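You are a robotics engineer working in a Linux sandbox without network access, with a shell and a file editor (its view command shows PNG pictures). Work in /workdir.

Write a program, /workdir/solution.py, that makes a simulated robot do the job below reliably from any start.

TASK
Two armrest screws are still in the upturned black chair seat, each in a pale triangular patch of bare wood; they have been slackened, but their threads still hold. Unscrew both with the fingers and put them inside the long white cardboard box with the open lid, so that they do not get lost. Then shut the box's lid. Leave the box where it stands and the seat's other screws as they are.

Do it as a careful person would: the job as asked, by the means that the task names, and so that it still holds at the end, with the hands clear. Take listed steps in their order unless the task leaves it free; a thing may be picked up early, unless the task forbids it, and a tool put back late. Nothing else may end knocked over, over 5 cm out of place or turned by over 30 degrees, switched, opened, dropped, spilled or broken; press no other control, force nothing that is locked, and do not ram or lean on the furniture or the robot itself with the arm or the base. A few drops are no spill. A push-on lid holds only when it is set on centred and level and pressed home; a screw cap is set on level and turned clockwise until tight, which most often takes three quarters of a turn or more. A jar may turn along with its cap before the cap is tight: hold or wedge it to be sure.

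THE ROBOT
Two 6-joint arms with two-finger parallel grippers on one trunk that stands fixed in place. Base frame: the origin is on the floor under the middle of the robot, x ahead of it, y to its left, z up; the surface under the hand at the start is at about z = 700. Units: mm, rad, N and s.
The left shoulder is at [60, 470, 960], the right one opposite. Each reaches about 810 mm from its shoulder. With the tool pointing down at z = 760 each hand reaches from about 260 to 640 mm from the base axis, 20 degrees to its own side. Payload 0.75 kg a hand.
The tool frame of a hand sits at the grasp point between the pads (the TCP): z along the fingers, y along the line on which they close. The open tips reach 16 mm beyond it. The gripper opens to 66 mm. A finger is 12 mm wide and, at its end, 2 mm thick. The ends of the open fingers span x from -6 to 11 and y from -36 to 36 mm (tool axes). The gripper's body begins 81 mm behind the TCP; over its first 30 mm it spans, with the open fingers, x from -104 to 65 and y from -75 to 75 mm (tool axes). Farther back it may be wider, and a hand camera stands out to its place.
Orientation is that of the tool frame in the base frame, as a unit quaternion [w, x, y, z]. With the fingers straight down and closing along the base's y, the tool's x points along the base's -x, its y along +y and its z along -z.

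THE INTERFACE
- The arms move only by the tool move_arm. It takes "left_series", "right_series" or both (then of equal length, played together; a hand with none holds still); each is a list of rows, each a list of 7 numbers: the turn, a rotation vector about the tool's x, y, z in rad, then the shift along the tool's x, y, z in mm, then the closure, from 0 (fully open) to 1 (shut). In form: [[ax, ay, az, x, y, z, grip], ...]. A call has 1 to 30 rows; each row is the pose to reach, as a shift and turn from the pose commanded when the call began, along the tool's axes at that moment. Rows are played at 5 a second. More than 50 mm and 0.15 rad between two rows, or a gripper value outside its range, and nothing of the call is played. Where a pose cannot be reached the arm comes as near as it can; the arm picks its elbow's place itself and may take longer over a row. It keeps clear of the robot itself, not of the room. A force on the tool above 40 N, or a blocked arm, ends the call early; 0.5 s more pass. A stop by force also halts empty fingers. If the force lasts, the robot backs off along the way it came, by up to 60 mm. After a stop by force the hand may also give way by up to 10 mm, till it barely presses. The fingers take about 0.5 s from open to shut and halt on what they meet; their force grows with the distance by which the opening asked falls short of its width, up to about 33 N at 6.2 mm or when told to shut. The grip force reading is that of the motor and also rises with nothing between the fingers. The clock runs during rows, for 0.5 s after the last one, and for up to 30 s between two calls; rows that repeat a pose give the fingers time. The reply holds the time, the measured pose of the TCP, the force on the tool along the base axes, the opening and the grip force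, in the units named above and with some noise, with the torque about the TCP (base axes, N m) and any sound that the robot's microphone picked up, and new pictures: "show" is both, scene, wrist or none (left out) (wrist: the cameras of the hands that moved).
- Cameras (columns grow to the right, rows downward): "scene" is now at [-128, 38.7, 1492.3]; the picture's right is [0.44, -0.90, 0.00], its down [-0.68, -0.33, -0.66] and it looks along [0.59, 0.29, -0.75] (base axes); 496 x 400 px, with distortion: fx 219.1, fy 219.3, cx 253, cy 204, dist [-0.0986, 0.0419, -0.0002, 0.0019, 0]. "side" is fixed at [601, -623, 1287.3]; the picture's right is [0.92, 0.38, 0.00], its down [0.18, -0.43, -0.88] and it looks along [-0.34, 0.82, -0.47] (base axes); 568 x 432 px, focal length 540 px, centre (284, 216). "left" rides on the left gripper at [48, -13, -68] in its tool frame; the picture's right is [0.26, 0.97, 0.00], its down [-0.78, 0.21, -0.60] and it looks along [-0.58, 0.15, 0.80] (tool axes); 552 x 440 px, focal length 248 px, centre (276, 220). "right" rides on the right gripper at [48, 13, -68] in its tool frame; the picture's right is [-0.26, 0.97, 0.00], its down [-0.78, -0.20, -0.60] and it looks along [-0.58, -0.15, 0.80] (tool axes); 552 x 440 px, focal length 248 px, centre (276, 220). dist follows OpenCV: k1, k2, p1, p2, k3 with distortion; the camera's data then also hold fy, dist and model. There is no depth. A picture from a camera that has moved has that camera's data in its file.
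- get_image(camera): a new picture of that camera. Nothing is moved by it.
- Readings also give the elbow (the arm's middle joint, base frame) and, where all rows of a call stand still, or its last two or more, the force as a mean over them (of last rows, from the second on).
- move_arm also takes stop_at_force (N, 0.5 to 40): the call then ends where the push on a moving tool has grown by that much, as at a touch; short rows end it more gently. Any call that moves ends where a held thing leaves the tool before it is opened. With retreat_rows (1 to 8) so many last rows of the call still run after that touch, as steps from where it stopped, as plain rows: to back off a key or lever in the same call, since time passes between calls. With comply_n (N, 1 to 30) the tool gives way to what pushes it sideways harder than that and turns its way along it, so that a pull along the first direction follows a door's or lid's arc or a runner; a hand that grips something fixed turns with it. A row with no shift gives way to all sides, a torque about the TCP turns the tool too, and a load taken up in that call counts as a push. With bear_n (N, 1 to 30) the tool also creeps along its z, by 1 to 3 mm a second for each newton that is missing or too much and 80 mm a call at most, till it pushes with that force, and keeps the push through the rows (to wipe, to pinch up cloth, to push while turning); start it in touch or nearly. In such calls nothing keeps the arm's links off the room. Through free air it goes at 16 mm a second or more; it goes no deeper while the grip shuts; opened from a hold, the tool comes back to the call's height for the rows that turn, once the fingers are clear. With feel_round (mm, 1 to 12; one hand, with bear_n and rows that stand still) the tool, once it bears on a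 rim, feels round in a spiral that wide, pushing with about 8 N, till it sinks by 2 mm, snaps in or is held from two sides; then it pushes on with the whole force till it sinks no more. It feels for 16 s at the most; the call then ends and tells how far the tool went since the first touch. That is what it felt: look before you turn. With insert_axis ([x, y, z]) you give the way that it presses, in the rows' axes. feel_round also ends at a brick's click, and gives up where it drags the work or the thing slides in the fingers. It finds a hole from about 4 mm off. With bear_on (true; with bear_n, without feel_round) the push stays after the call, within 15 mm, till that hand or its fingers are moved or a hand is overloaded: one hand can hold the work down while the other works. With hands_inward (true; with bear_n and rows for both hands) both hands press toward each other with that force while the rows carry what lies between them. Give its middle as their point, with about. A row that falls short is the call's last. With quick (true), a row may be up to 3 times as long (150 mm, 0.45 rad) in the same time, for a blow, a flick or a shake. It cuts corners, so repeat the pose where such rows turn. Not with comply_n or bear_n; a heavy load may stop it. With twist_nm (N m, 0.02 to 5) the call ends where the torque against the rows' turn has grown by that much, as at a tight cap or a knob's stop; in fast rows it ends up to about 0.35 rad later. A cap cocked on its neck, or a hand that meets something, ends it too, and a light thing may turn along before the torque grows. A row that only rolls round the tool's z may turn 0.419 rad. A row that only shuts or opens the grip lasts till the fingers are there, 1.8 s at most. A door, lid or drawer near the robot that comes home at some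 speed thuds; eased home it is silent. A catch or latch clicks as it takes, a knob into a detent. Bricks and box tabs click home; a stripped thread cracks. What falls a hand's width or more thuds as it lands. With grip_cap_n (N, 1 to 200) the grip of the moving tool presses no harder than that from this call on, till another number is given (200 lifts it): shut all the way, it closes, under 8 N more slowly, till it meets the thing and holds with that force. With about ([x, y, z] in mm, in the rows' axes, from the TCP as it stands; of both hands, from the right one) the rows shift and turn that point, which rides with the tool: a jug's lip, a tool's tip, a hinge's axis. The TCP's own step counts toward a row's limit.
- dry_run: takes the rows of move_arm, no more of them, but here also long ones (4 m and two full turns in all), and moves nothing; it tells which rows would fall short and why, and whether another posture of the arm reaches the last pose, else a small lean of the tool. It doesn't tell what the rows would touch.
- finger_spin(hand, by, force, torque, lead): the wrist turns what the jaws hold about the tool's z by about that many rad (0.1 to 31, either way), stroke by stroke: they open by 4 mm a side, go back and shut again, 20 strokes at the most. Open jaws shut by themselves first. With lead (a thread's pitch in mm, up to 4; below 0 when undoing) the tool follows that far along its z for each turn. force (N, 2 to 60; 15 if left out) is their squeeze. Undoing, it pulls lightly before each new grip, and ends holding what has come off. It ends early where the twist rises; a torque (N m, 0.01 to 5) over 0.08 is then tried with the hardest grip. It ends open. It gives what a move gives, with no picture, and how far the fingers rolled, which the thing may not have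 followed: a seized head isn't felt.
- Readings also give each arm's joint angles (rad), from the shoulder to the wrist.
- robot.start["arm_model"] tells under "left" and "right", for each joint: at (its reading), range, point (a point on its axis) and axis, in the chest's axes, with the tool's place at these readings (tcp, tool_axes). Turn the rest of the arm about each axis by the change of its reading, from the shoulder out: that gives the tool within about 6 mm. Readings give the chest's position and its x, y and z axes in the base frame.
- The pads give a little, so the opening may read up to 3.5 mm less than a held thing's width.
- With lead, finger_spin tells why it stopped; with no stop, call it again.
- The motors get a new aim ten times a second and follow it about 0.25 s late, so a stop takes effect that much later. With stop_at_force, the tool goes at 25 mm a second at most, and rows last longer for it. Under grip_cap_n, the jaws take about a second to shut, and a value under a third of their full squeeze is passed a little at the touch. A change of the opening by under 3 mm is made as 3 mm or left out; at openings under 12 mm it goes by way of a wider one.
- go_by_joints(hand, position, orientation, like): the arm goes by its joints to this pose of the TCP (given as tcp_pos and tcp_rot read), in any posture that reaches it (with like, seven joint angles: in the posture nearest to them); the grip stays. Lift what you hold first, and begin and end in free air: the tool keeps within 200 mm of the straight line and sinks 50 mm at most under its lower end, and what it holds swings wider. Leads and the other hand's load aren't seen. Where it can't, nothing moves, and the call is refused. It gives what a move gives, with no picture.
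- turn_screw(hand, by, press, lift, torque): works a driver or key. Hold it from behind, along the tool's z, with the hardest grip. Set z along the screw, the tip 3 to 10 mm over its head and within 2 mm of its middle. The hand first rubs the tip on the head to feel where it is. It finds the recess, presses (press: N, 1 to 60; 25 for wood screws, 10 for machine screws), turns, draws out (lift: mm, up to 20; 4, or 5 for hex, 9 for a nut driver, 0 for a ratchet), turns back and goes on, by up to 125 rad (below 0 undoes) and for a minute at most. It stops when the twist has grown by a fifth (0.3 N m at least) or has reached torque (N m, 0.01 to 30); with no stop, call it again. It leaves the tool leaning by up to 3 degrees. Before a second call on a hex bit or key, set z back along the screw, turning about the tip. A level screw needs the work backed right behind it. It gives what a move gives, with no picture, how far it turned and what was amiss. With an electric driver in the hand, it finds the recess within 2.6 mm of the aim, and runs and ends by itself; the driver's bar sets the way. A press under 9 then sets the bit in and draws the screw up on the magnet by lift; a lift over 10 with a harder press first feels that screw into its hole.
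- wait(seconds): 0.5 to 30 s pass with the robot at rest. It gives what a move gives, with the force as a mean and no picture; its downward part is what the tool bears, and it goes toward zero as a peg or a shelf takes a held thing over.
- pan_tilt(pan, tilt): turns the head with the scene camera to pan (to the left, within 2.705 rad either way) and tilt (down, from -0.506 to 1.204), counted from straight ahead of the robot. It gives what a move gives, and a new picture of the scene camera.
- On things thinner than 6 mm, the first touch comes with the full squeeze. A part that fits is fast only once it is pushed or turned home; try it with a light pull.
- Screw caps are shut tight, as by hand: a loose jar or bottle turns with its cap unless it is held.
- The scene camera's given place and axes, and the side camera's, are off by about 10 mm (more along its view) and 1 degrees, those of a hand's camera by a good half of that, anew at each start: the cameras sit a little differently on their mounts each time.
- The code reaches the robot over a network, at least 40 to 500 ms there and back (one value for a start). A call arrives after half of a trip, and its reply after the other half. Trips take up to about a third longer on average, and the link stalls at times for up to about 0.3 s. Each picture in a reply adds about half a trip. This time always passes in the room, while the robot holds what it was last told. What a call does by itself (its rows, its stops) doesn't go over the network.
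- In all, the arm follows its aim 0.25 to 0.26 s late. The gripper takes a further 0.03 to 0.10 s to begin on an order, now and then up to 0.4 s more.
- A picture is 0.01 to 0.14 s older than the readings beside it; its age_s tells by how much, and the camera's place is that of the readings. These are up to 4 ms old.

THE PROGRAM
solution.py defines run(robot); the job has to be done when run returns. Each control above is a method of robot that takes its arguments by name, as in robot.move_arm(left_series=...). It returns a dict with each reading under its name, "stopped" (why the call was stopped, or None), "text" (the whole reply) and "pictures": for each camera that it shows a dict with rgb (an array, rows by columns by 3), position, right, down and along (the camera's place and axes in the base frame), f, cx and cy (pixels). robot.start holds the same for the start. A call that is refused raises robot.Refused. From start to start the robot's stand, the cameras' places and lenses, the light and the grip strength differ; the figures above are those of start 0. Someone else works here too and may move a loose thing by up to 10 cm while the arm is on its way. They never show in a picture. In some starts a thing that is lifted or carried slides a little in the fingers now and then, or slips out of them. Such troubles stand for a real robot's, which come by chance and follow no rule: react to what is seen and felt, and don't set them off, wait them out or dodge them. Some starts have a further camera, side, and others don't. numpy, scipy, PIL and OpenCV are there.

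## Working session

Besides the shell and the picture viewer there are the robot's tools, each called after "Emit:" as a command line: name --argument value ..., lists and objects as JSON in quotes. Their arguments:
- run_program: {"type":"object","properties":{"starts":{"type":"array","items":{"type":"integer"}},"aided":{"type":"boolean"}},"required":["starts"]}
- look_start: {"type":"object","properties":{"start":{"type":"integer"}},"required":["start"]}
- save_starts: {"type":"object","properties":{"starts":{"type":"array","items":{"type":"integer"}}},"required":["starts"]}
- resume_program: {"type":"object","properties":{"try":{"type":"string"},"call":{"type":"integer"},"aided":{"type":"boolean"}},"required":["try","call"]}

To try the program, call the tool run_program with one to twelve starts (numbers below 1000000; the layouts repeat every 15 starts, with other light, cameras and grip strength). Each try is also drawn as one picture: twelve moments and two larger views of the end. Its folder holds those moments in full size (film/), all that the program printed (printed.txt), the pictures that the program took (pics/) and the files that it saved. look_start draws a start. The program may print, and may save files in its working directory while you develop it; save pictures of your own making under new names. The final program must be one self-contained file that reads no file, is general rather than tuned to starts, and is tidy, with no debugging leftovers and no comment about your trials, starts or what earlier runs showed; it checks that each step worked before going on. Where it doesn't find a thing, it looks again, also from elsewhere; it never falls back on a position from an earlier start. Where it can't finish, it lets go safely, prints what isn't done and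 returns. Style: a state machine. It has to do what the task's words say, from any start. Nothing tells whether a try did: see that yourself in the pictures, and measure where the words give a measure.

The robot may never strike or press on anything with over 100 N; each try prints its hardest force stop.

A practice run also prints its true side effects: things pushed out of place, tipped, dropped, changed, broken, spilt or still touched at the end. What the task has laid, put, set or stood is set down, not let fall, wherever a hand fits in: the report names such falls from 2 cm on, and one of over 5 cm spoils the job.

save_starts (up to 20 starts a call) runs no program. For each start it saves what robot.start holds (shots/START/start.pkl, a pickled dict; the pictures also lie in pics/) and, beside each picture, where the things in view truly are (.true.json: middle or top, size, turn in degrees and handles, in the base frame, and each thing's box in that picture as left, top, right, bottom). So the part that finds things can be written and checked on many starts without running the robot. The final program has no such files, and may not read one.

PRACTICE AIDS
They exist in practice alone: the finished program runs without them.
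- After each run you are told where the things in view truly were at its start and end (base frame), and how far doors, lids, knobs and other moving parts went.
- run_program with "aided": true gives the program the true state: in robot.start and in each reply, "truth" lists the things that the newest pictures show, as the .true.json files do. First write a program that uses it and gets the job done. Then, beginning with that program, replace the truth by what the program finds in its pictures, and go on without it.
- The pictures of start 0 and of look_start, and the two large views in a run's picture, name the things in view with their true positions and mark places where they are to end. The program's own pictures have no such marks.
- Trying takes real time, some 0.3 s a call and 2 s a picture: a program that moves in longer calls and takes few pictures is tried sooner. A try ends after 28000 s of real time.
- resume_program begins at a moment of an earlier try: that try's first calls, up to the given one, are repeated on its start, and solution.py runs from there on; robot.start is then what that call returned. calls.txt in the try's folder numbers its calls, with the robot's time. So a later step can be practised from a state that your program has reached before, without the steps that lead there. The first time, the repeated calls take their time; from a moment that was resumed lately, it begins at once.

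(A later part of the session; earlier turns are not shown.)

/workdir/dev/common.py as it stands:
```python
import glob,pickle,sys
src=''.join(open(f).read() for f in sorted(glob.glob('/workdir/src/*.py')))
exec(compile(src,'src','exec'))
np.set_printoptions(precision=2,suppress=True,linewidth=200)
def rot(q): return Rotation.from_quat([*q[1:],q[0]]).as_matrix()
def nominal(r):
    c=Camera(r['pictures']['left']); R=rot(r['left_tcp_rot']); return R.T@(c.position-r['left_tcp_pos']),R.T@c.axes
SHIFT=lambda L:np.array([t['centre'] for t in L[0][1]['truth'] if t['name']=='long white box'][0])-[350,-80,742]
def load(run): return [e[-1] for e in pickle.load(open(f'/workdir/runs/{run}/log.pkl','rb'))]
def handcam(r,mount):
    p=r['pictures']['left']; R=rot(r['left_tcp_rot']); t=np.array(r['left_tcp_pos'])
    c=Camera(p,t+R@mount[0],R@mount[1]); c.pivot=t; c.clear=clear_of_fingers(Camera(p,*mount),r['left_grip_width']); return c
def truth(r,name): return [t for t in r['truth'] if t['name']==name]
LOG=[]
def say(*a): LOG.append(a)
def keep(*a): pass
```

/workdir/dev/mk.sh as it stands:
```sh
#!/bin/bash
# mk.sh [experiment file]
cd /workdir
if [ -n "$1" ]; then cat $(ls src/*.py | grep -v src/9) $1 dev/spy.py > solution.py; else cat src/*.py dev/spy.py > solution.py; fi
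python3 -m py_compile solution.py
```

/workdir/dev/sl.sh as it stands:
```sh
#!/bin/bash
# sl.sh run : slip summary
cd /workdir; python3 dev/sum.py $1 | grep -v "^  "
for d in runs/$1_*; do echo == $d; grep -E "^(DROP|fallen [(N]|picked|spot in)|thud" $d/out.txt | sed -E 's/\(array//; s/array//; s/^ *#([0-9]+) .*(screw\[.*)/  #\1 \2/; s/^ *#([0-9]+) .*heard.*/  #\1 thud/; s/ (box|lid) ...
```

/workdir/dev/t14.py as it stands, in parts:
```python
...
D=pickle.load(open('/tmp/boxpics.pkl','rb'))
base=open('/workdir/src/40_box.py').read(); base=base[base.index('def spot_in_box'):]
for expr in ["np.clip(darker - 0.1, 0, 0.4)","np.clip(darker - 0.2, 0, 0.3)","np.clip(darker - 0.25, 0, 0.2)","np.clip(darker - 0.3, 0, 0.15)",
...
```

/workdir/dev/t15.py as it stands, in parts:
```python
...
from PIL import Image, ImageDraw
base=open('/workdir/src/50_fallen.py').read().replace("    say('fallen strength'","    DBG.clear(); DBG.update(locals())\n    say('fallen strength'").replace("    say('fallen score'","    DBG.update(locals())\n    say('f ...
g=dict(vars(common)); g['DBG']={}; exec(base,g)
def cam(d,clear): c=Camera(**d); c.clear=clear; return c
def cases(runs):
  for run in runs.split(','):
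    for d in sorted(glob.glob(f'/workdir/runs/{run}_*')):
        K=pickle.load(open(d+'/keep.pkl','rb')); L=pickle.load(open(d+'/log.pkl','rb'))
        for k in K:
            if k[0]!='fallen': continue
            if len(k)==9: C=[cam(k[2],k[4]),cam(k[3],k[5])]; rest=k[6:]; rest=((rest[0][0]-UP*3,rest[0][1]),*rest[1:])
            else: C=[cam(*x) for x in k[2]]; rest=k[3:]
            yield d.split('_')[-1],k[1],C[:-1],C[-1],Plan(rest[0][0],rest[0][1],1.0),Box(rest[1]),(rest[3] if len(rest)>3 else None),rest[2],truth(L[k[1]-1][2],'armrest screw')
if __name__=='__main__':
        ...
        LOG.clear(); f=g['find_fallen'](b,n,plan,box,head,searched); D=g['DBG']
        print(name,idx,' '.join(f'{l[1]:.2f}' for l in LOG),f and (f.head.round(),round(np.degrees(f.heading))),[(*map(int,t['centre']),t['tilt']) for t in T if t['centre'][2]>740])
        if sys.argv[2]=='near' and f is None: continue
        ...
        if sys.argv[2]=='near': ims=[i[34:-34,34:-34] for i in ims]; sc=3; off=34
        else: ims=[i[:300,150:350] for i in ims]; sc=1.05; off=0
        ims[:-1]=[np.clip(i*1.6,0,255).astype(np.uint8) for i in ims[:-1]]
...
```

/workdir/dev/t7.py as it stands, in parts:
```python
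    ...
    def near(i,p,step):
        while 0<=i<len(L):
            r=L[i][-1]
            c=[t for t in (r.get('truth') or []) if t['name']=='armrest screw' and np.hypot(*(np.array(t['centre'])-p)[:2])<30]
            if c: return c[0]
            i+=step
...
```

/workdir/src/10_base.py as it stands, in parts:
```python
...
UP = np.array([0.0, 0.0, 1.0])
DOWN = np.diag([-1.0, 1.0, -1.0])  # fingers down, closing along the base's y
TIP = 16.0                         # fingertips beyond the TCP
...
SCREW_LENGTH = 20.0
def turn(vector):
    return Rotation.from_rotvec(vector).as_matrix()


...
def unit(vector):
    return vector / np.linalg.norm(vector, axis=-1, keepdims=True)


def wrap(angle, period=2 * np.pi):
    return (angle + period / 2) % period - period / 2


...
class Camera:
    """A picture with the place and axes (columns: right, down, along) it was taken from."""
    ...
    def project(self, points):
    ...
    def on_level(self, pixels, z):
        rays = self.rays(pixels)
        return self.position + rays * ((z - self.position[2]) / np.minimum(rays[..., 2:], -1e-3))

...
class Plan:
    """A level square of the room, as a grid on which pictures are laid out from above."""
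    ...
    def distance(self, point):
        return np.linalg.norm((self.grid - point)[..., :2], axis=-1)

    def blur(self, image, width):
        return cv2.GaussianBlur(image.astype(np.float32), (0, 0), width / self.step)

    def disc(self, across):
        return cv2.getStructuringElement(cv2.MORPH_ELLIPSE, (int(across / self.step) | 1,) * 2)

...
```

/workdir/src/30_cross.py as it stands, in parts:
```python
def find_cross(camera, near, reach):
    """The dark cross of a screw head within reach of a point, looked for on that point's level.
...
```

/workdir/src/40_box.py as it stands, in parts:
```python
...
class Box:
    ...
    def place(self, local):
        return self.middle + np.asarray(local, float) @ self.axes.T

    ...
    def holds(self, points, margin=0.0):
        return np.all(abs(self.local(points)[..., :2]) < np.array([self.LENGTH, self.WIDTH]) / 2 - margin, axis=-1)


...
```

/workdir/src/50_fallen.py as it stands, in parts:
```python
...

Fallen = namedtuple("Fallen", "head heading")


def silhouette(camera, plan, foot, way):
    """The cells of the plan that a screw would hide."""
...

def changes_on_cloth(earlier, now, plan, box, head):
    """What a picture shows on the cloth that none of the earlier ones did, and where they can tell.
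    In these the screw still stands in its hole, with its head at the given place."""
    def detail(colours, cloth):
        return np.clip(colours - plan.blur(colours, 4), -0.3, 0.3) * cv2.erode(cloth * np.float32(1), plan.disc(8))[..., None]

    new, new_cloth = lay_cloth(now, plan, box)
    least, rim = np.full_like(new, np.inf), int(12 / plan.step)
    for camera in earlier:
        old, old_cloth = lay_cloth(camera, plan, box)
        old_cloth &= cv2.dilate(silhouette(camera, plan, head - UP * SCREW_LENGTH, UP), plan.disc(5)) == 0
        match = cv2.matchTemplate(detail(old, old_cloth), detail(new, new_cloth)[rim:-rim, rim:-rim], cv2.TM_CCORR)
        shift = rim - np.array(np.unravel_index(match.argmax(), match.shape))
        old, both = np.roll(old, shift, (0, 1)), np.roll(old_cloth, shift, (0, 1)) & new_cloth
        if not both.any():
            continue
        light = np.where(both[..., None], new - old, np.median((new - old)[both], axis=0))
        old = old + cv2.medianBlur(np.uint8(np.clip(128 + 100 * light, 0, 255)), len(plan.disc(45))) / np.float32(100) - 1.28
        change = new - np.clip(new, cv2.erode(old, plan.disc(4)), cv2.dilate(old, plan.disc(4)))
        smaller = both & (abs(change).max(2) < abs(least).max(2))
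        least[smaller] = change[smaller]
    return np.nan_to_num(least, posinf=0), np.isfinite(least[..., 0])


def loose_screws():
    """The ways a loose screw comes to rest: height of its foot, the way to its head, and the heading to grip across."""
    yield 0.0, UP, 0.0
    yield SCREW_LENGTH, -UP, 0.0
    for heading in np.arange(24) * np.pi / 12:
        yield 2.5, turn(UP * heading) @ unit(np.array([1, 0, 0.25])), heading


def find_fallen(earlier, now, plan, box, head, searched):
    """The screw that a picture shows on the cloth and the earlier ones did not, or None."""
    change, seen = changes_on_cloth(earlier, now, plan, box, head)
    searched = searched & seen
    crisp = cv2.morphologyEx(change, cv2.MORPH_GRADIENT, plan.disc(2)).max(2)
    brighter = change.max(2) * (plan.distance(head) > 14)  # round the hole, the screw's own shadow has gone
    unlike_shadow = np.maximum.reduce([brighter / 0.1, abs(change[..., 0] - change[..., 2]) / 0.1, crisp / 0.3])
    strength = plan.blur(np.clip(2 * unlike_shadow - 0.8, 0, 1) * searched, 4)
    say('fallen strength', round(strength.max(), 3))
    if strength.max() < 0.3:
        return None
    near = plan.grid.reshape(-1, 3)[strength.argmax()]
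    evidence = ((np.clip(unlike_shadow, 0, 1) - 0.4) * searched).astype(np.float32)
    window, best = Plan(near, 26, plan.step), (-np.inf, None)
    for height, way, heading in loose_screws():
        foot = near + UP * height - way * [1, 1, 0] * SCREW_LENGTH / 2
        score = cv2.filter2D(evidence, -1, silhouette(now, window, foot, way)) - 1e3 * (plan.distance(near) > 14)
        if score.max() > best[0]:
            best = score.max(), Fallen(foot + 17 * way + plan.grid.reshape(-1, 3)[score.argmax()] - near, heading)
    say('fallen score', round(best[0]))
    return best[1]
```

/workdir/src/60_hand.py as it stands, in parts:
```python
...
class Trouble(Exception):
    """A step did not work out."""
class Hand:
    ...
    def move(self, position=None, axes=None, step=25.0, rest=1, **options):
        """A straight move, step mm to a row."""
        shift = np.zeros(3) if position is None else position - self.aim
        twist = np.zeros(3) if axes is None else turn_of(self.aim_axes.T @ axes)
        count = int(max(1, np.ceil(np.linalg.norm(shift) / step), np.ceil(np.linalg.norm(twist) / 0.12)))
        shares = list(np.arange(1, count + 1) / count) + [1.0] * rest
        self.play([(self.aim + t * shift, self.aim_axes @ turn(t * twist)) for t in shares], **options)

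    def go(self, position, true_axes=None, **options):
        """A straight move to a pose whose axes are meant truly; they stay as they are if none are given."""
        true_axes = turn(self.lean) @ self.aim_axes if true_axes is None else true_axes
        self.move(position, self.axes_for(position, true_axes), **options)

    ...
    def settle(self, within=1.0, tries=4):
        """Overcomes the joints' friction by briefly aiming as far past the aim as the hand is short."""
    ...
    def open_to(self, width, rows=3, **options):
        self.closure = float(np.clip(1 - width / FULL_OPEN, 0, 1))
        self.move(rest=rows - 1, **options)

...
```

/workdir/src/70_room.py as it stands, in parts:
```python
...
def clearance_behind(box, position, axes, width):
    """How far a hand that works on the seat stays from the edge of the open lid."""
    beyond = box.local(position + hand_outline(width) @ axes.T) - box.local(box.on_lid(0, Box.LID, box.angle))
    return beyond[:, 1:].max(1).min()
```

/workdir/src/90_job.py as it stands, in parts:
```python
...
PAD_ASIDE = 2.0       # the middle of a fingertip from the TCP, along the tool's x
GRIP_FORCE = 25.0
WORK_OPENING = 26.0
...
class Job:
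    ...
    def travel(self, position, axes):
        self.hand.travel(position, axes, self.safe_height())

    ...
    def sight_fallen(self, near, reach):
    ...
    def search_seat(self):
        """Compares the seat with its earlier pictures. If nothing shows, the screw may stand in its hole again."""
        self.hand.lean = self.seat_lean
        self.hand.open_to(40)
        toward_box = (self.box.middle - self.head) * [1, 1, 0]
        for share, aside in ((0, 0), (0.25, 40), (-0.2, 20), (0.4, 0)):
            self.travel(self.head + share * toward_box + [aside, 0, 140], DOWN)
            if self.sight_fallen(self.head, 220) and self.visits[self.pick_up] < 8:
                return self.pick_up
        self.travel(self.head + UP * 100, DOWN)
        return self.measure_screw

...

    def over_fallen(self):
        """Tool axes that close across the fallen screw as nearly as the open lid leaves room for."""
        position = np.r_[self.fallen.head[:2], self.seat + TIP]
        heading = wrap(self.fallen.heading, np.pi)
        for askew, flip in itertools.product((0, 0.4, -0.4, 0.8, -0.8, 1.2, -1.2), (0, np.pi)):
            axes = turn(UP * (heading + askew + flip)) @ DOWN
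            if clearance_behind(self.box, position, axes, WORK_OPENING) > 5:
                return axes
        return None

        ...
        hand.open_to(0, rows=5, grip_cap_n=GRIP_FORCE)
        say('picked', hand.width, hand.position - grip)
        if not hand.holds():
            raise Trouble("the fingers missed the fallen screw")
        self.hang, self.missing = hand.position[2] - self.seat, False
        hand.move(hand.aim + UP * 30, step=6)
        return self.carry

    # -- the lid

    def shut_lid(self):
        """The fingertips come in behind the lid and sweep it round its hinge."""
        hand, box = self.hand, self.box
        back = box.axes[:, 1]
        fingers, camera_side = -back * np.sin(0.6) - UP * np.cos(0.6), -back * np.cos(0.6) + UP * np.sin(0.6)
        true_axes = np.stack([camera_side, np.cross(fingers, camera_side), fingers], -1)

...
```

```bash
cd /workdir && for f in 026_start0 020_start5 026_start7 024_start3; do echo == $f; n=$(grep -n "TROUBLE stopped" runs/$f/out.txt | tail -1 | cut -d: -f1); sed -n "$((n-13)),$((n-1))p" runs/$f/out.txt | grep "^  #" | sed -E "s/\['(heard|stopped).*'\]/STOP/; s/ (box|lid|seat)\[.*//" | cut -c1-150; done
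```

```text
== 026_start0
  #176 295s move<go<travel l [280.5, 206.3, 895.6] F[  1   0 -10] w10.9 f21 q0.92  screw[(273, 204, 878, 12), (277, -84, 714, 0)]
  #177 298s move<go<travel l [277.5, -30.6, 908.4] F[-10  27  -4] w10.9 f21 q1.18  screw[(269, -32, 893, 11), (277, -84, 714, 0)]
  #178 299s move<go<travel l [277.3, -30.9, 908.2] F[-10  25  -4] w10.9 f21 q1.18  screw[(269, -32, 892, 11), (277, -84, 714, 0)]
  #179 300s move<look<view_box l [277.3, -31.0, 908.3] F[-10  23  -3] w10.9 f21 q1.18  
  #180 302s move<set_down l [264.3, -61.2, 857.3] F[-7 22  1] w10.9 f21 q1.22  screw[(256, -63, 842, 12), (277, -84, 714, 0)]
  #181 304s move<set_down l [265.6, -66.1, 831.9] F[ 2 -5  6] w10.9 f21 q1.23  screw[(258, -68, 816, 11), (277, -84, 714, 0)]
  #182 305s settle<set_down l [264.3, -64.1, 826.1] F[-3  7  2] w10.9 f21 q1.23  screw[(256, -66, 810, 11), (277, -84, 714, 0)]
  #183 308s move<set_down l [265.8, -66.5, 761.0] F[ 2 -4  6] w10.9 f21 q1.23  screw[(258, -69, 745, 11), (277, -84, 714, 0)]
  #184 309s settle<set_down l [265.1, -64.6, 756.3] F[-10  28   3] w10.9 f21 q1.23  screw[(257, -67, 741, 11), (277, -84, 714, 0)]
  #185 311s move<set_down l [264.4, -62.2, 742.3] F[-6 17  0] w0.0 f16 q1.23 STOP screw[(277, -84, 714, 0), (245, -53, 709, 76)]
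== 020_start5
  #48 81s move<try_screw l [332.6, 357.8, 811.7] F[  0   0 -11] w10.7 f33 q2.86  screw[(330, 364, 795, 1), (336, 245, 762, 0)]
  #49 83s move<go<travel l [333.8, 357.2, 900.3] F[ 1 -2 -9] w10.7 f33 q2.82  screw[(331, 362, 884, 1), (336, 245, 762, 0)]
  #50 85s roll<wind_for<travel l [335.6, 357.2, 903.0] F[ 1  0 -6] w10.7 f33 q1.03  screw[(335, 362, 887, 4), (336, 245, 762, 0)]
  #51 89s move<go<travel l [323.3, 10.1, 908.8] F[-10  21  -3] w10.7 f32 q1.05  screw[(327, 21, 896, 10), (336, 245, 762, 0)]
  #52 90s move<go<travel l [323.3, 9.8, 908.8] F[-10  20  -2] w10.7 f33 q1.05  screw[(327, 20, 896, 10), (336, 245, 762, 0)]
  #53 91s move<look<view_box l [323.3, 9.7, 908.9] F[-8 17 -2] w10.7 f33 q1.05  
  #54 95s roll<wind_for<set_down l [322.8, 8.0, 909.5] F[0 0 3] w10.7 f32 q-2.10  screw[(324, 17, 896, 4), (336, 245, 762, 0)]
  #55 97s move<set_down l [340.9, -37.3, 861.5] F[  7 -12   3] w0.0 f6 q-2.09 STOP screw[(311, -46, 709, 76), (336, 245, 762, 0)]
== 026_start7
  #186 331s move<go<pick_up l [340.1, 308.9, 805.3] F[2 0 6] w26.3 f0 q0.47  
  #187 333s settle<pick_up l [336.9, 310.0, 799.8] F[ 2 -2 -2] w26.3 f0 q0.47  
  #188 335s move<go<pick_up l [340.0, 308.7, 783.5] F[ 4 -1  6] w26.3 f0 q0.48  
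  #189 336s settle<pick_up l [335.5, 310.5, 776.4] F[-1  0 -3] w26.3 f0 q0.47  screw[(336, 302, 761, 60), (344, 23, 709, 76)]
  #190 338s settle<pick_up l [335.3, 310.1, 776.4] F[-3  2 -5] w26.3 f0 q0.47  screw[(337, 302, 760, 64), (344, 23, 709, 76)]
  #191 339s settle<pick_up l [336.2, 310.7, 776.8] F[-1  1 -6] w26.3 f0 q0.48  screw[(337, 302, 761, 63), (344, 23, 709, 76)]
  #192 341s move<pick_up l [339.2, 309.0, 776.8] F[-2  2  4] w26.3 f0 q0.48  screw[(337, 301, 760, 68), (344, 23, 709, 76)]
  #193 343s move<open_to<pick_up l [339.9, 307.3, 778.1] F[-7  3  8] w11.1 f23 q0.48  screw[(337, 300, 760, 50), (344, 23, 709, 76)]
  #194 345s move<pick_up l [334.4, 311.7, 796.8] F[ -1   2 -10] w2.2 f25 q0.48  screw[(333, 301, 778, 97), (344, 23, 709, 76)]
  #195 347s move<go<travel l [335.1, 310.8, 905.9] F[ 0  2 -9] w2.2 f25 q0.50  screw[(335, 301, 887, 97), (344, 23, 709, 76)]
  #196 350s move<go<travel l [328.0, 119.4, 914.0] F[-1  2 -1] w0.0 f11 q0.95 STOP screw[(344, 23, 709, 76), (357, -20, 709, 76)]
== 024_start3
  #180 289s move<pick_up l [297.2, 140.4, 776.8] F[-1  2  5] w29.9 f0 q0.36  
  #181 292s move<open_to<pick_up l [296.7, 140.8, 775.6] F[-2  3  4] w4.4 f33 q0.36  screw[(295, 136, 761, 78), (249, -77, 709, 76)]
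  #182 294s move<pick_up l [292.9, 147.4, 789.2] F[ -2   3 -10] w4.4 f33 q0.36  screw[(291, 143, 775, 80), (249, -77, 709, 76)]
  #183 295s move<go<travel l [297.1, 145.2, 900.9] F[ 0  1 -9] w4.4 f32 q0.35  screw[(295, 141, 886, 80), (249, -77, 709, 76)]
  #184 297s move<go<travel l [276.3, -28.6, 913.9] F[-11  28  -4] w4.4 f33 q1.17  screw[(274, -33, 898, 79), (249, -77, 709, 76)]
  #185 298s move<go<travel l [276.4, -29.0, 914.1] F[-11  27  -3] w4.4 f32 q1.17  screw[(274, -34, 898, 79), (249, -77, 709, 76)]
  #186 299s move<look<view_box l [276.4, -29.2, 914.2] F[-10  25  -4] w4.4 f33 q1.17  
  #187 303s roll<wind_for<set_down l [276.4, -30.4, 912.5] F[ 4 -7  2] w0.0 f16 q-1.91 STOP screw[(275, -37, 709, 76), (249, -77, 709, 76)]
```

```bash
cd /workdir && python3 dev/t15.py 026 near 0:69 0:165 18:63 4:73 5:69 6:69 7:63 7:173 7:179 5:136 5:155 5:161 > /dev/null
```

```text
(no output)
```

View /tmp/m.png

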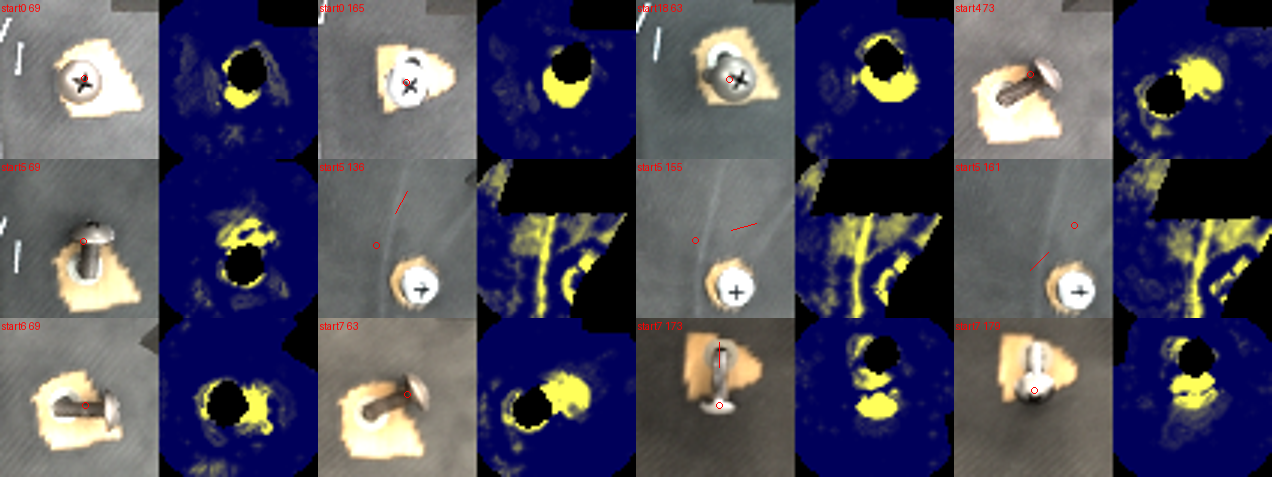

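```bash
cd /workdir && python3 - <<'E'
p='/workdir/src/50_fallen.py'
s=open(p).read()
i=s.index("def loose_screws")
s=s[:i]+'''def find_fallen(earlier, now, plan, box, hole, searched):
    """The screw that a picture shows on the cloth and the earlier ones did not, or None."""
    change, seen = changes_on_cloth(earlier, now, plan, box, hole)
    searched = searched & seen
    crisp = cv2.morphologyEx(change, cv2.MORPH_GRADIENT, plan.disc(2)).max(2)
    brighter = change.max(2) * (plan.distance(hole) > 14)  # round the hole, the screw's own shadow has gone
    unlike_shadow = np.maximum.reduce([brighter / 0.1, abs(change[..., 0] - change[..., 2]) / 0.1, crisp / 0.3])
    strength = plan.blur(np.clip(2 * unlike_shadow - 0.8, 0, 1) * searched, 4)
    strength[plan.distance(hole) < 20] *= 1.7              # where only a part of it can be told
    say('fallen strength', round(strength.max(), 3))
    if strength.max() < 0.54:
        return None
    evidence = ((np.clip(unlike_shadow, 0, 1) - 0.4) * searched).astype(np.float32)
    return fit_fallen(now, plan, evidence, plan.strongest(strength), hole)


def fit_fallen(camera, plan, evidence, near, hole):
    """The screw that best covers the evidence: lying, most likely with its foot in the hole, or else standing."""
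    def fit(foot, way, heading):
        score = cv2.filter2D(evidence, -1, silhouette(camera, Plan(near, 26, plan.step), foot, way))
        score += 30 * (plan.distance(hole + near - foot) < 3) - 1e3 * (plan.distance(near) > 14)
        return score.max(), Fallen(foot + 17.5 * way + plan.strongest(score) - near, heading)

    ways = [(turn(UP * heading) @ unit(np.array([1, 0, 0.25])), heading) for heading in np.arange(24) * np.pi / 12]
    score, lying = max(fit(near + UP * 2.5 - way * [10, 10, 0], way, heading) for way, heading in ways)
    top = camera.on_level(camera.project(near), near[2] + SCREW_LENGTH)
    pixel, _, contrast = find_cross(camera, top, 7)
    top = camera.on_level(pixel, top[2])
    in_hole = np.linalg.norm((camera.on_level(pixel, near[2]) - hole)[:2]) < 4
    covered = cv2.filter2D(evidence, -1, silhouette(camera, Plan(near, 26, plan.step), top - UP * SCREW_LENGTH, UP))
    say('fallen score', round(score), round(contrast, 2), in_hole, round(covered[plan.distance(near) < 0.1].max()))
    return Fallen(top - UP * 2.5, 0.0) if contrast > 0.25 and not in_hole else lying
'''
s=s.replace("def changes_on_cloth(earlier, now, plan, box, head):","def changes_on_cloth(earlier, now, plan, box, hole):")
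s=s.replace("In these the screw still stands in its hole, with its head at the given place.","In these the screw still stands in its hole; hole is the top of its head there.")
s=s.replace("silhouette(camera, plan, head - UP * SCREW_LENGTH, UP)","silhouette(camera, plan, hole - UP * SCREW_LENGTH, UP)")
s=s.replace("score, lying = max(fit(near + UP * 2.5 - way * [10, 10, 0], way, heading) for way, heading in ways)",
"score, lying = max((fit(near + UP * 2.5 - way * [10, 10, 0], way, heading) for way, heading in ways), key=lambda f: f[0])")
open(p,'w').write(s)
p='/workdir/src/10_base.py'
s=open(p).read()
s=s.replace('''    def blur(self, image, width):''','''    def strongest(self, image):
        return self.grid.reshape(-1, 3)[image.argmax()]

    def blur(self, image, width):''')
open(p,'w').write(s)
p='/workdir/src/40_box.py'
s=open(p).read()
s=s.replace("plan.grid.reshape(-1, 3)[strength.argmax()]","plan.strongest(strength)")
open(p,'w').write(s)
p='/workdir/dev/t15.py'
s=open(p).read()
s=s.replace("' '.join(f'{l[1]:.2f}' for l in LOG)","' '.join(f'{v:.2f}'.rstrip('0') for l in LOG for v in l[1:])")
s=s.replace("(rest[3] if len(rest)>3 else None)","(rest[3] if len(rest)>3 else np.array([0,0,772.]))")
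open(p,'w').write(s)
E
python3 dev/t15.py 026 far | grep -v "None" | cut -c1-120; echo; python3 dev/t15.py 026 near | cut -c1-120
```

```text
start0 65 1.22 90. 0.88 0. 69. (array([284., 314., 774.]), 0) [(287, 195, 762, 0), (280, 311, 766, 0)]
start0 161 0.9 43. 0.99 0. 45. (array([283., 204., 774.]), 0) [(279, 200, 766, 0)]
start18 60 0.92 46. 0.4 0. 52. (array([282., 318., 773.]), 0) [(281, 315, 766, 0), (286, 195, 762, 0)]
start18 144 0.78 112. 0.19 0. 60. (array([303., 118., 763.]), 285) [(298, 122, 761, 76)]
start4 70 1.12 81. 0.18 0. 45. (array([348., 401., 763.]), 315) [(342, 405, 760, 73), (336, 295, 762, 0)]
start4 156 0.78 104. 0.18 0. 32. (array([327., 260., 765.]), 120) [(329, 252, 761, 76)]
start5 66 0.95 72. 0.22 0. 31. (array([339., 340., 764.]), 270) [(337, 354, 760, 68), (336, 245, 762, 0)]
start5 93 0.82 74. 0.29 0. 28. (array([347., 340., 775.]), 0) [(336, 245, 762, 0)]
start5 106 0.81 78. 0.18 0. 33. (array([353., 348., 764.]), 345) [(336, 245, 762, 0)]
start5 119 0.81 73. 0.41 0. 29. (array([346., 340., 775.]), 0) [(336, 245, 762, 0)]
start5 132 0.88 78. 0.35 0. 32. (array([347., 340., 775.]), 0) [(336, 245, 762, 0)]
start5 151 0.82 73. 0.43 0. 25. (array([346., 340., 775.]), 0) [(336, 245, 762, 0)]
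start5 184 0.79 71. 0.35 0. 24. (array([346., 340., 775.]), 0) [(336, 245, 762, 0)]
start5 190 0.93 61. 0.22 0. 19. (array([354., 341., 764.]), 30) [(336, 245, 762, 0)]
start5 269 0.78 108. 0.18 0. 38. (array([356., 186., 764.]), 60) [(354, 187, 761, 76)]
start5 272 0.72 95. 0.18 0. 57. (array([358., 189., 764.]), 75) [(354, 187, 761, 76)]
start5 275 0.84 118. 0.2 0. 61. (array([352., 190., 764.]), 75) [(354, 187, 761, 76)]
start5 278 0.75 102. 0.09 0. 44. (array([360., 185., 764.]), 75) [(354, 187, 761, 76)]
start6 64 0.78 65. 0.28 0. 4. (array([303., 299., 774.]), 0) [(287, 195, 762, 0), (292, 311, 760, 69)]
start6 155 0.75 103. 0.11 0. 48. (array([317., 152., 765.]), 45) [(311, 150, 761, 76)]
start6 178 0.76 107. 0.08 0. 38. (array([314., 155., 765.]), 45) [(308, 153, 761, 76)]
start7 60 1.14 76. 0.34 0. 53. (array([340., 406., 774.]), 0) [(342, 405, 760, 73), (336, 295, 762, 0)]
start7 82 0.68 75. 0.17 0. 52. (array([371., 415., 763.]), 300) [(370, 416, 761, 76), (336, 295, 762, 0)]
start7 169 1.03 76. 0.14 0. 35. (array([335., 314., 765.]), 90) [(336, 303, 760, 70)]

start0 69 0.63 26. 0.9 1. 23. (array([278., 324., 763.]), 135) [(280, 311, 766, 0), (287, 195, 762, 0)]
start0 165 1.01 47. 1.19 0. 63. (array([282., 204., 774.]), 0) [(279, 200, 766, 0)]
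start18 63 1.07 58. 0.93 0. 74. (array([283., 318., 773.]), 0) [(281, 315, 766, 0), (286, 195, 762, 0)]
start4 73 1.23 94. 0.33 0. 59. (array([339., 401., 774.]), 0) [(342, 405, 760, 73), (336, 295, 762, 0)]
start4 160 0.85 114. 0.23 0. 37. (array([325., 257., 765.]), 135) [(329, 252, 761, 76)]
start5 69 0.74 64. 0.25 0. 12. (array([331., 347., 775.]), 0) [(337, 354, 760, 68), (336, 245, 762, 0)]
start5 98 0.23 None [(336, 245, 762, 0)]
start5 111 0.22 None [(336, 245, 762, 0)]
start5 124 0.18 None [(336, 245, 762, 0)]
start5 136 0.38 None [(336, 245, 762, 0)]
start5 143 0.18 None [(336, 245, 762, 0)]
start5 155 0.47 None [(336, 245, 762, 0)]
start5 161 0.45 None [(336, 245, 762, 0)]
start6 69 0.91 45. 0.29 0. 44. (array([292., 304., 774.]), 0) [(292, 311, 760, 69), (287, 195, 762, 0)]
start6 159 0.73 104. 0.12 0. 58. (array([318., 153., 765.]), 45) [(311, 150, 761, 76)]
start6 182 0.73 108. 0.12 0. 58. (array([315., 155., 765.]), 45) [(308, 153, 761, 76)]
start7 63 1.26 96. 0.31 0. 52. (array([338., 403., 774.]), 0) [(342, 405, 760, 73), (336, 295, 762, 0)]
start7 86 0.74 102. 0.1 0. 60. (array([372., 412., 763.]), 300) [(370, 416, 761, 76)]
start7 173 1.03 89. 0.23 0. 24. (array([336., 313., 765.]), 90) [(336, 303, 760, 70)]
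start7 179 1.07 87. 0.21 0. 19. (array([337., 314., 765.]), 90) [(336, 303, 760, 70)]
start7 185 1.06 82. 0.07 0. 28. (array([336., 313., 765.]), 90) [(336, 303, 760, 70)]
```

```bash
cd /workdir && sed 's#/tmp/m.png#/tmp/m3.png#; s/i\[:300,150:350\]/i[20:290,150:360]/; s/sc=1.05/sc=1.5/' dev/t15.py > /tmp/t15b.py && python3 /tmp/t15b.py 026 far 5:90 5:93 5:190 5:269 | cut -c1-100
```

```text
start5 90 0.29 None [(336, 245, 762, 0)]
start5 93 0.82 74. 0.29 0. 28. (array([347., 340., 775.]), 0) [(336, 245, 762, 0)]
start5 190 0.93 61. 0.22 0. 19. (array([354., 341., 764.]), 30) [(336, 245, 762, 0)]
start5 269 0.78 108. 0.18 0. 38. (array([356., 186., 764.]), 60) [(354, 187, 761, 76)]
```

View /tmp/m3.png

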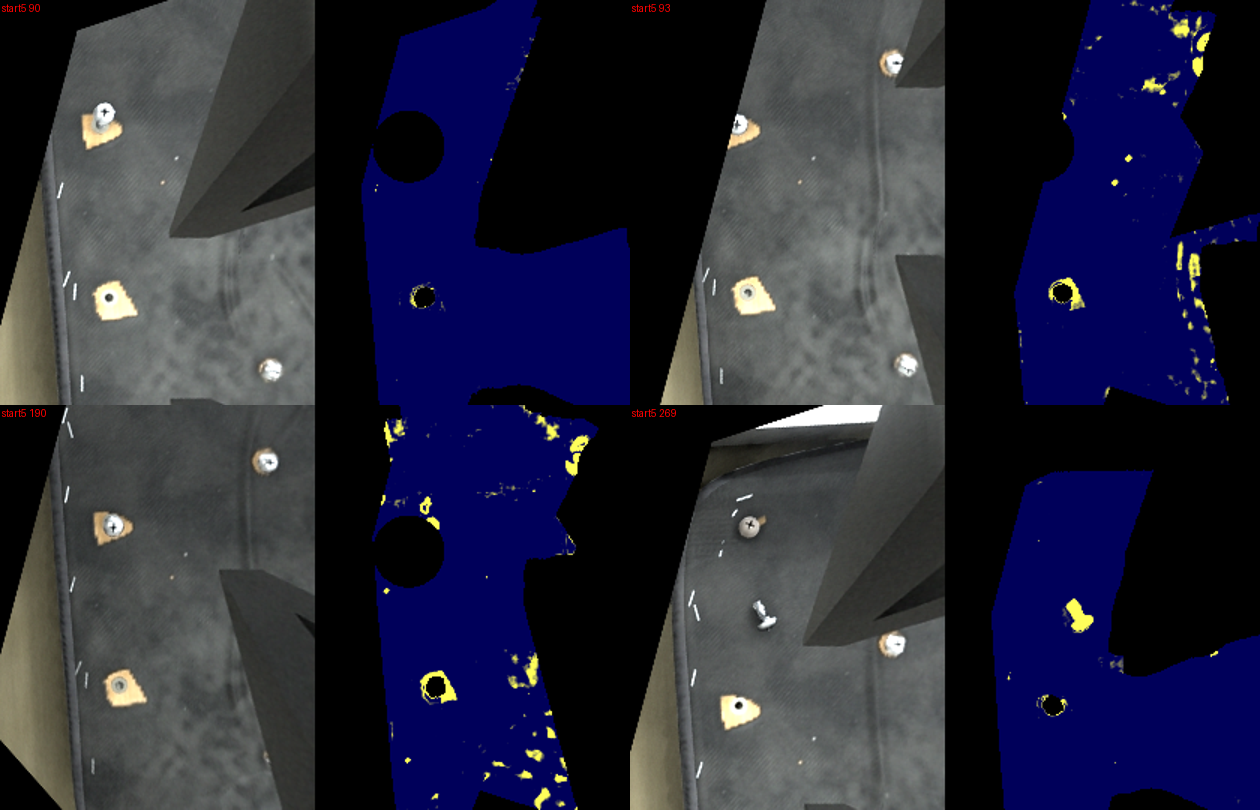

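```bash
cd /workdir && python3 - <<'E'
p='/workdir/src/50_fallen.py'
s=open(p).read()
def rep(a,b,n=1):
    global s
    assert s.count(a)==n,(a,s.count(a))
    s=s.replace(a,b)
rep('''    strength[plan.distance(hole) < 20] *= 1.7              # where only a part of it can be told
''','''    overhead = np.linalg.norm((now.pivot - hole)[:2]) < 35
    strength[plan.distance(hole) < 20] *= 1.7 * overhead   # a part of it is masked there, and slant views mislead
''')
i=s.index("def fit_fallen")
s=s[:i]+'''def fit_fallen(camera, plan, evidence, near, hole):
    """The screw that best covers the evidence: standing, with its cross in view, or lying, maybe with its foot in the hole."""
    def cover(foot, way):
        return cv2.filter2D(evidence, -1, silhouette(camera, Plan(near, 26, plan.step), foot, way))

    best, fallen = -np.inf, None
    for heading in np.arange(24) * np.pi / 12:
        way = turn(UP * heading) @ unit(np.array([1, 0, 0.25]))
        foot = near + UP * 2.5 - way * [1, 1, 0] * SCREW_LENGTH / 2
        score = cover(foot, way) + 30 * (plan.distance(hole + near - foot) < 3) - 1e3 * (plan.distance(near) > 14)
        if score.max() > best:
            best, fallen = score.max(), Fallen(foot + HEAD_MIDDLE * way + plan.strongest(score) - near, heading)
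    top = near[2] + SCREW_LENGTH
    pixel, _, contrast = find_cross(camera, camera.on_level(camera.project(near), top), 7)
    foot = camera.on_level(pixel, top) - UP * SCREW_LENGTH
    standing = cover(foot, UP).flat[plan.distance(near).argmin()]
    say('fallen score', round(best), round(contrast, 2), round(standing))
    return Fallen(foot + HEAD_MIDDLE * UP, 0.0) if contrast * standing > 0.4 * best else fallen
'''
rep('''Fallen = namedtuple("Fallen", "head heading")
''','''Fallen = namedtuple("Fallen", "head heading")
HEAD_MIDDLE = SCREW_LENGTH - 2.5  # from the foot
''')
open(p,'w').write(s)

p='/workdir/src/90_job.py'
s=open(p).read()
i=s.index("    def over_fallen"); j=s.index("    # -- the lid")
s=s[:i]+'''    def grip_for_fallen(self):
        """A pose with the fingertips round the fallen screw's head, as square to it as the open lid leaves room for."""
        head, heading = self.fallen.head, wrap(self.fallen.heading, np.pi)
        tips = np.r_[head[:2], max(head[2] - 8, self.seat)]
        for askew, pitch, flip in itertools.product((0, 0.4, -0.4, 0.8, -0.8), (0, 0.3, -0.3), (0, np.pi)):
            axes = turn(UP * (heading + askew + flip)) @ DOWN @ turn([0, pitch, 0])
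            position = tips - axes @ [PAD_ASIDE, 0, TIP]
            if clearance_behind(self.box, position, axes, WORK_OPENING) > 6:
                return position, axes
        return None, None

    def pick_up(self):
        """Takes the screw off the cloth by its head, after a second look from close by."""
        hand = self.hand
        position, first_axes = self.grip_for_fallen()
        if position is None:
            return self.search_box
        self.travel(position - 45 * first_axes[:, 2], first_axes)
        hand.settle(2, 2)
        if not self.sight_fallen(self.fallen.head, 32):
            return self.search_seat
        position, axes = self.grip_for_fallen()
        if position is None or axes[:, 0] @ first_axes[:, 0] < 0.8:
            return self.pick_up
        hand.open_to(WORK_OPENING)
        for above in (26, 3, -1):
            hand.go(position - above * axes[:, 2], axes, step=6)
            hand.settle(1.5, 2)
        hand.open_to(0, rows=5, grip_cap_n=GRIP_FORCE)
        say('picked', hand.width, hand.position - position)
        if not hand.holds():
            raise Trouble("the fingers missed the fallen screw")
        self.hang, self.missing = hand.position[2] - self.seat, False
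        hand.move(hand.aim - 45 * hand.aim_axes[:, 2], step=6)
        return self.carry

'''+s[j:]
open(p,'w').write(s)
p='/workdir/dev/t15.py'
s=open(p).read()
rep("def cam(d,clear): c=Camera(**d); c.clear=clear; return c","def cam(d,clear):\n    c=Camera(**d); c.clear=clear; c.pivot=c.position+c.axes@np.array([0.26*-48+0.97*13,0.78*48+0.21*13-0.6*68,0.58*48+0.15*13+0.8*68]); return c")
open(p,'w').write(s)
E
python3 dev/t15.py 026 far | grep -E "start(0|6|7|4)|start5 (66|9.)" | cut -c1-110; echo; python3 dev/t15.py 026 near | grep -v None| cut -c1-110; dev/mk.sh
```

```text
start0 62 0.35 None [(280, 311, 766, 0), (287, 195, 762, 0)]
start0 65 0.4 None [(287, 195, 762, 0), (280, 311, 766, 0)]
start0 161 0.9 43. 0.99 45. (array([283., 204., 774.]), 0) [(279, 200, 766, 0)]
start4 70 1.12 81. 0.18 45. (array([348., 401., 763.]), 315) [(342, 405, 760, 73), (336, 295, 762, 0)]
start4 156 0.78 104. 0.18 32. (array([327., 260., 765.]), 120) [(329, 252, 761, 76)]
start5 66 0.95 72. 0.22 31. (array([339., 340., 764.]), 270) [(337, 354, 760, 68), (336, 245, 762, 0)]
start5 90 0.29 None [(336, 245, 762, 0)]
start5 93 0.57 55. 0.03 20. (array([422., 175., 764.]), 210) [(336, 245, 762, 0)]
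start6 61 0.48 None [(292, 311, 760, 69), (287, 195, 762, 0)]
start6 64 0.42 None [(287, 195, 762, 0), (292, 311, 760, 69)]
start6 155 0.75 103. 0.11 48. (array([317., 152., 765.]), 45) [(311, 150, 761, 76)]
start6 178 0.76 107. 0.08 38. (array([314., 155., 765.]), 45) [(308, 153, 761, 76)]
start7 60 1.14 76. 0.34 53. (array([349., 404., 763.]), 330) [(342, 405, 760, 73), (336, 295, 762, 0)]
start7 82 0.68 75. 0.17 52. (array([371., 415., 763.]), 300) [(370, 416, 761, 76), (336, 295, 762, 0)]
start7 169 1.03 76. 0.14 35. (array([335., 314., 765.]), 90) [(336, 303, 760, 70)]

start0 69 0.63 26. 0.9 23. (array([280., 314., 774.]), 0) [(280, 311, 766, 0), (287, 195, 762, 0)]
start0 165 1.01 47. 1.19 63. (array([282., 204., 774.]), 0) [(279, 200, 766, 0)]
start18 63 1.07 58. 0.93 74. (array([283., 318., 773.]), 0) [(281, 315, 766, 0), (286, 195, 762, 0)]
start4 73 1.23 94. 0.33 59. (array([348., 401., 763.]), 315) [(342, 405, 760, 73), (336, 295, 762, 0)]
start4 160 0.85 114. 0.23 37. (array([325., 257., 765.]), 135) [(329, 252, 761, 76)]
start5 69 0.74 64. 0.25 12. (array([334., 341., 764.]), 255) [(337, 354, 760, 68), (336, 245, 762, 0)]
start6 69 0.91 45. 0.29 44. (array([302., 304., 764.]), 345) [(292, 311, 760, 69), (287, 195, 762, 0)]
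start6 159 0.73 104. 0.12 58. (array([318., 153., 765.]), 45) [(311, 150, 761, 76)]
start6 182 0.73 108. 0.12 58. (array([315., 155., 765.]), 45) [(308, 153, 761, 76)]
start7 63 1.26 96. 0.31 52. (array([347., 402., 763.]), 315) [(342, 405, 760, 73), (336, 295, 762, 0)]
start7 86 0.74 102. 0.1 60. (array([372., 412., 763.]), 300) [(370, 416, 761, 76)]
start7 173 1.03 89. 0.23 24. (array([336., 313., 765.]), 90) [(336, 303, 760, 70)]
start7 179 1.07 87. 0.21 19. (array([337., 314., 765.]), 90) [(336, 303, 760, 70)]
start7 185 1.06 82. 0.07 28. (array([336., 313., 765.]), 90) [(336, 303, 760, 70)]
```

```bash
cd /workdir && python3 - <<'E'
p='/workdir/src/90_job.py'
s=open(p).read()
s=s.replace('''        for share, aside in ((0, 0), (0.25, 40), (-0.2, 20), (0.4, 0)):
            self.travel(self.head + share * toward_box + [aside, 0, 140], DOWN)
''','''        for share, aside, height in ((0, 0, 140), (0, 0, 55), (0.25, 40, 140), (-0.2, 20, 140), (0.4, 0, 140)):
            self.travel(self.head + share * toward_box + [aside, 0, height], DOWN)
''')
open(p,'w').write(s)
E
dev/mk.sh
```

```text
(no output)
```

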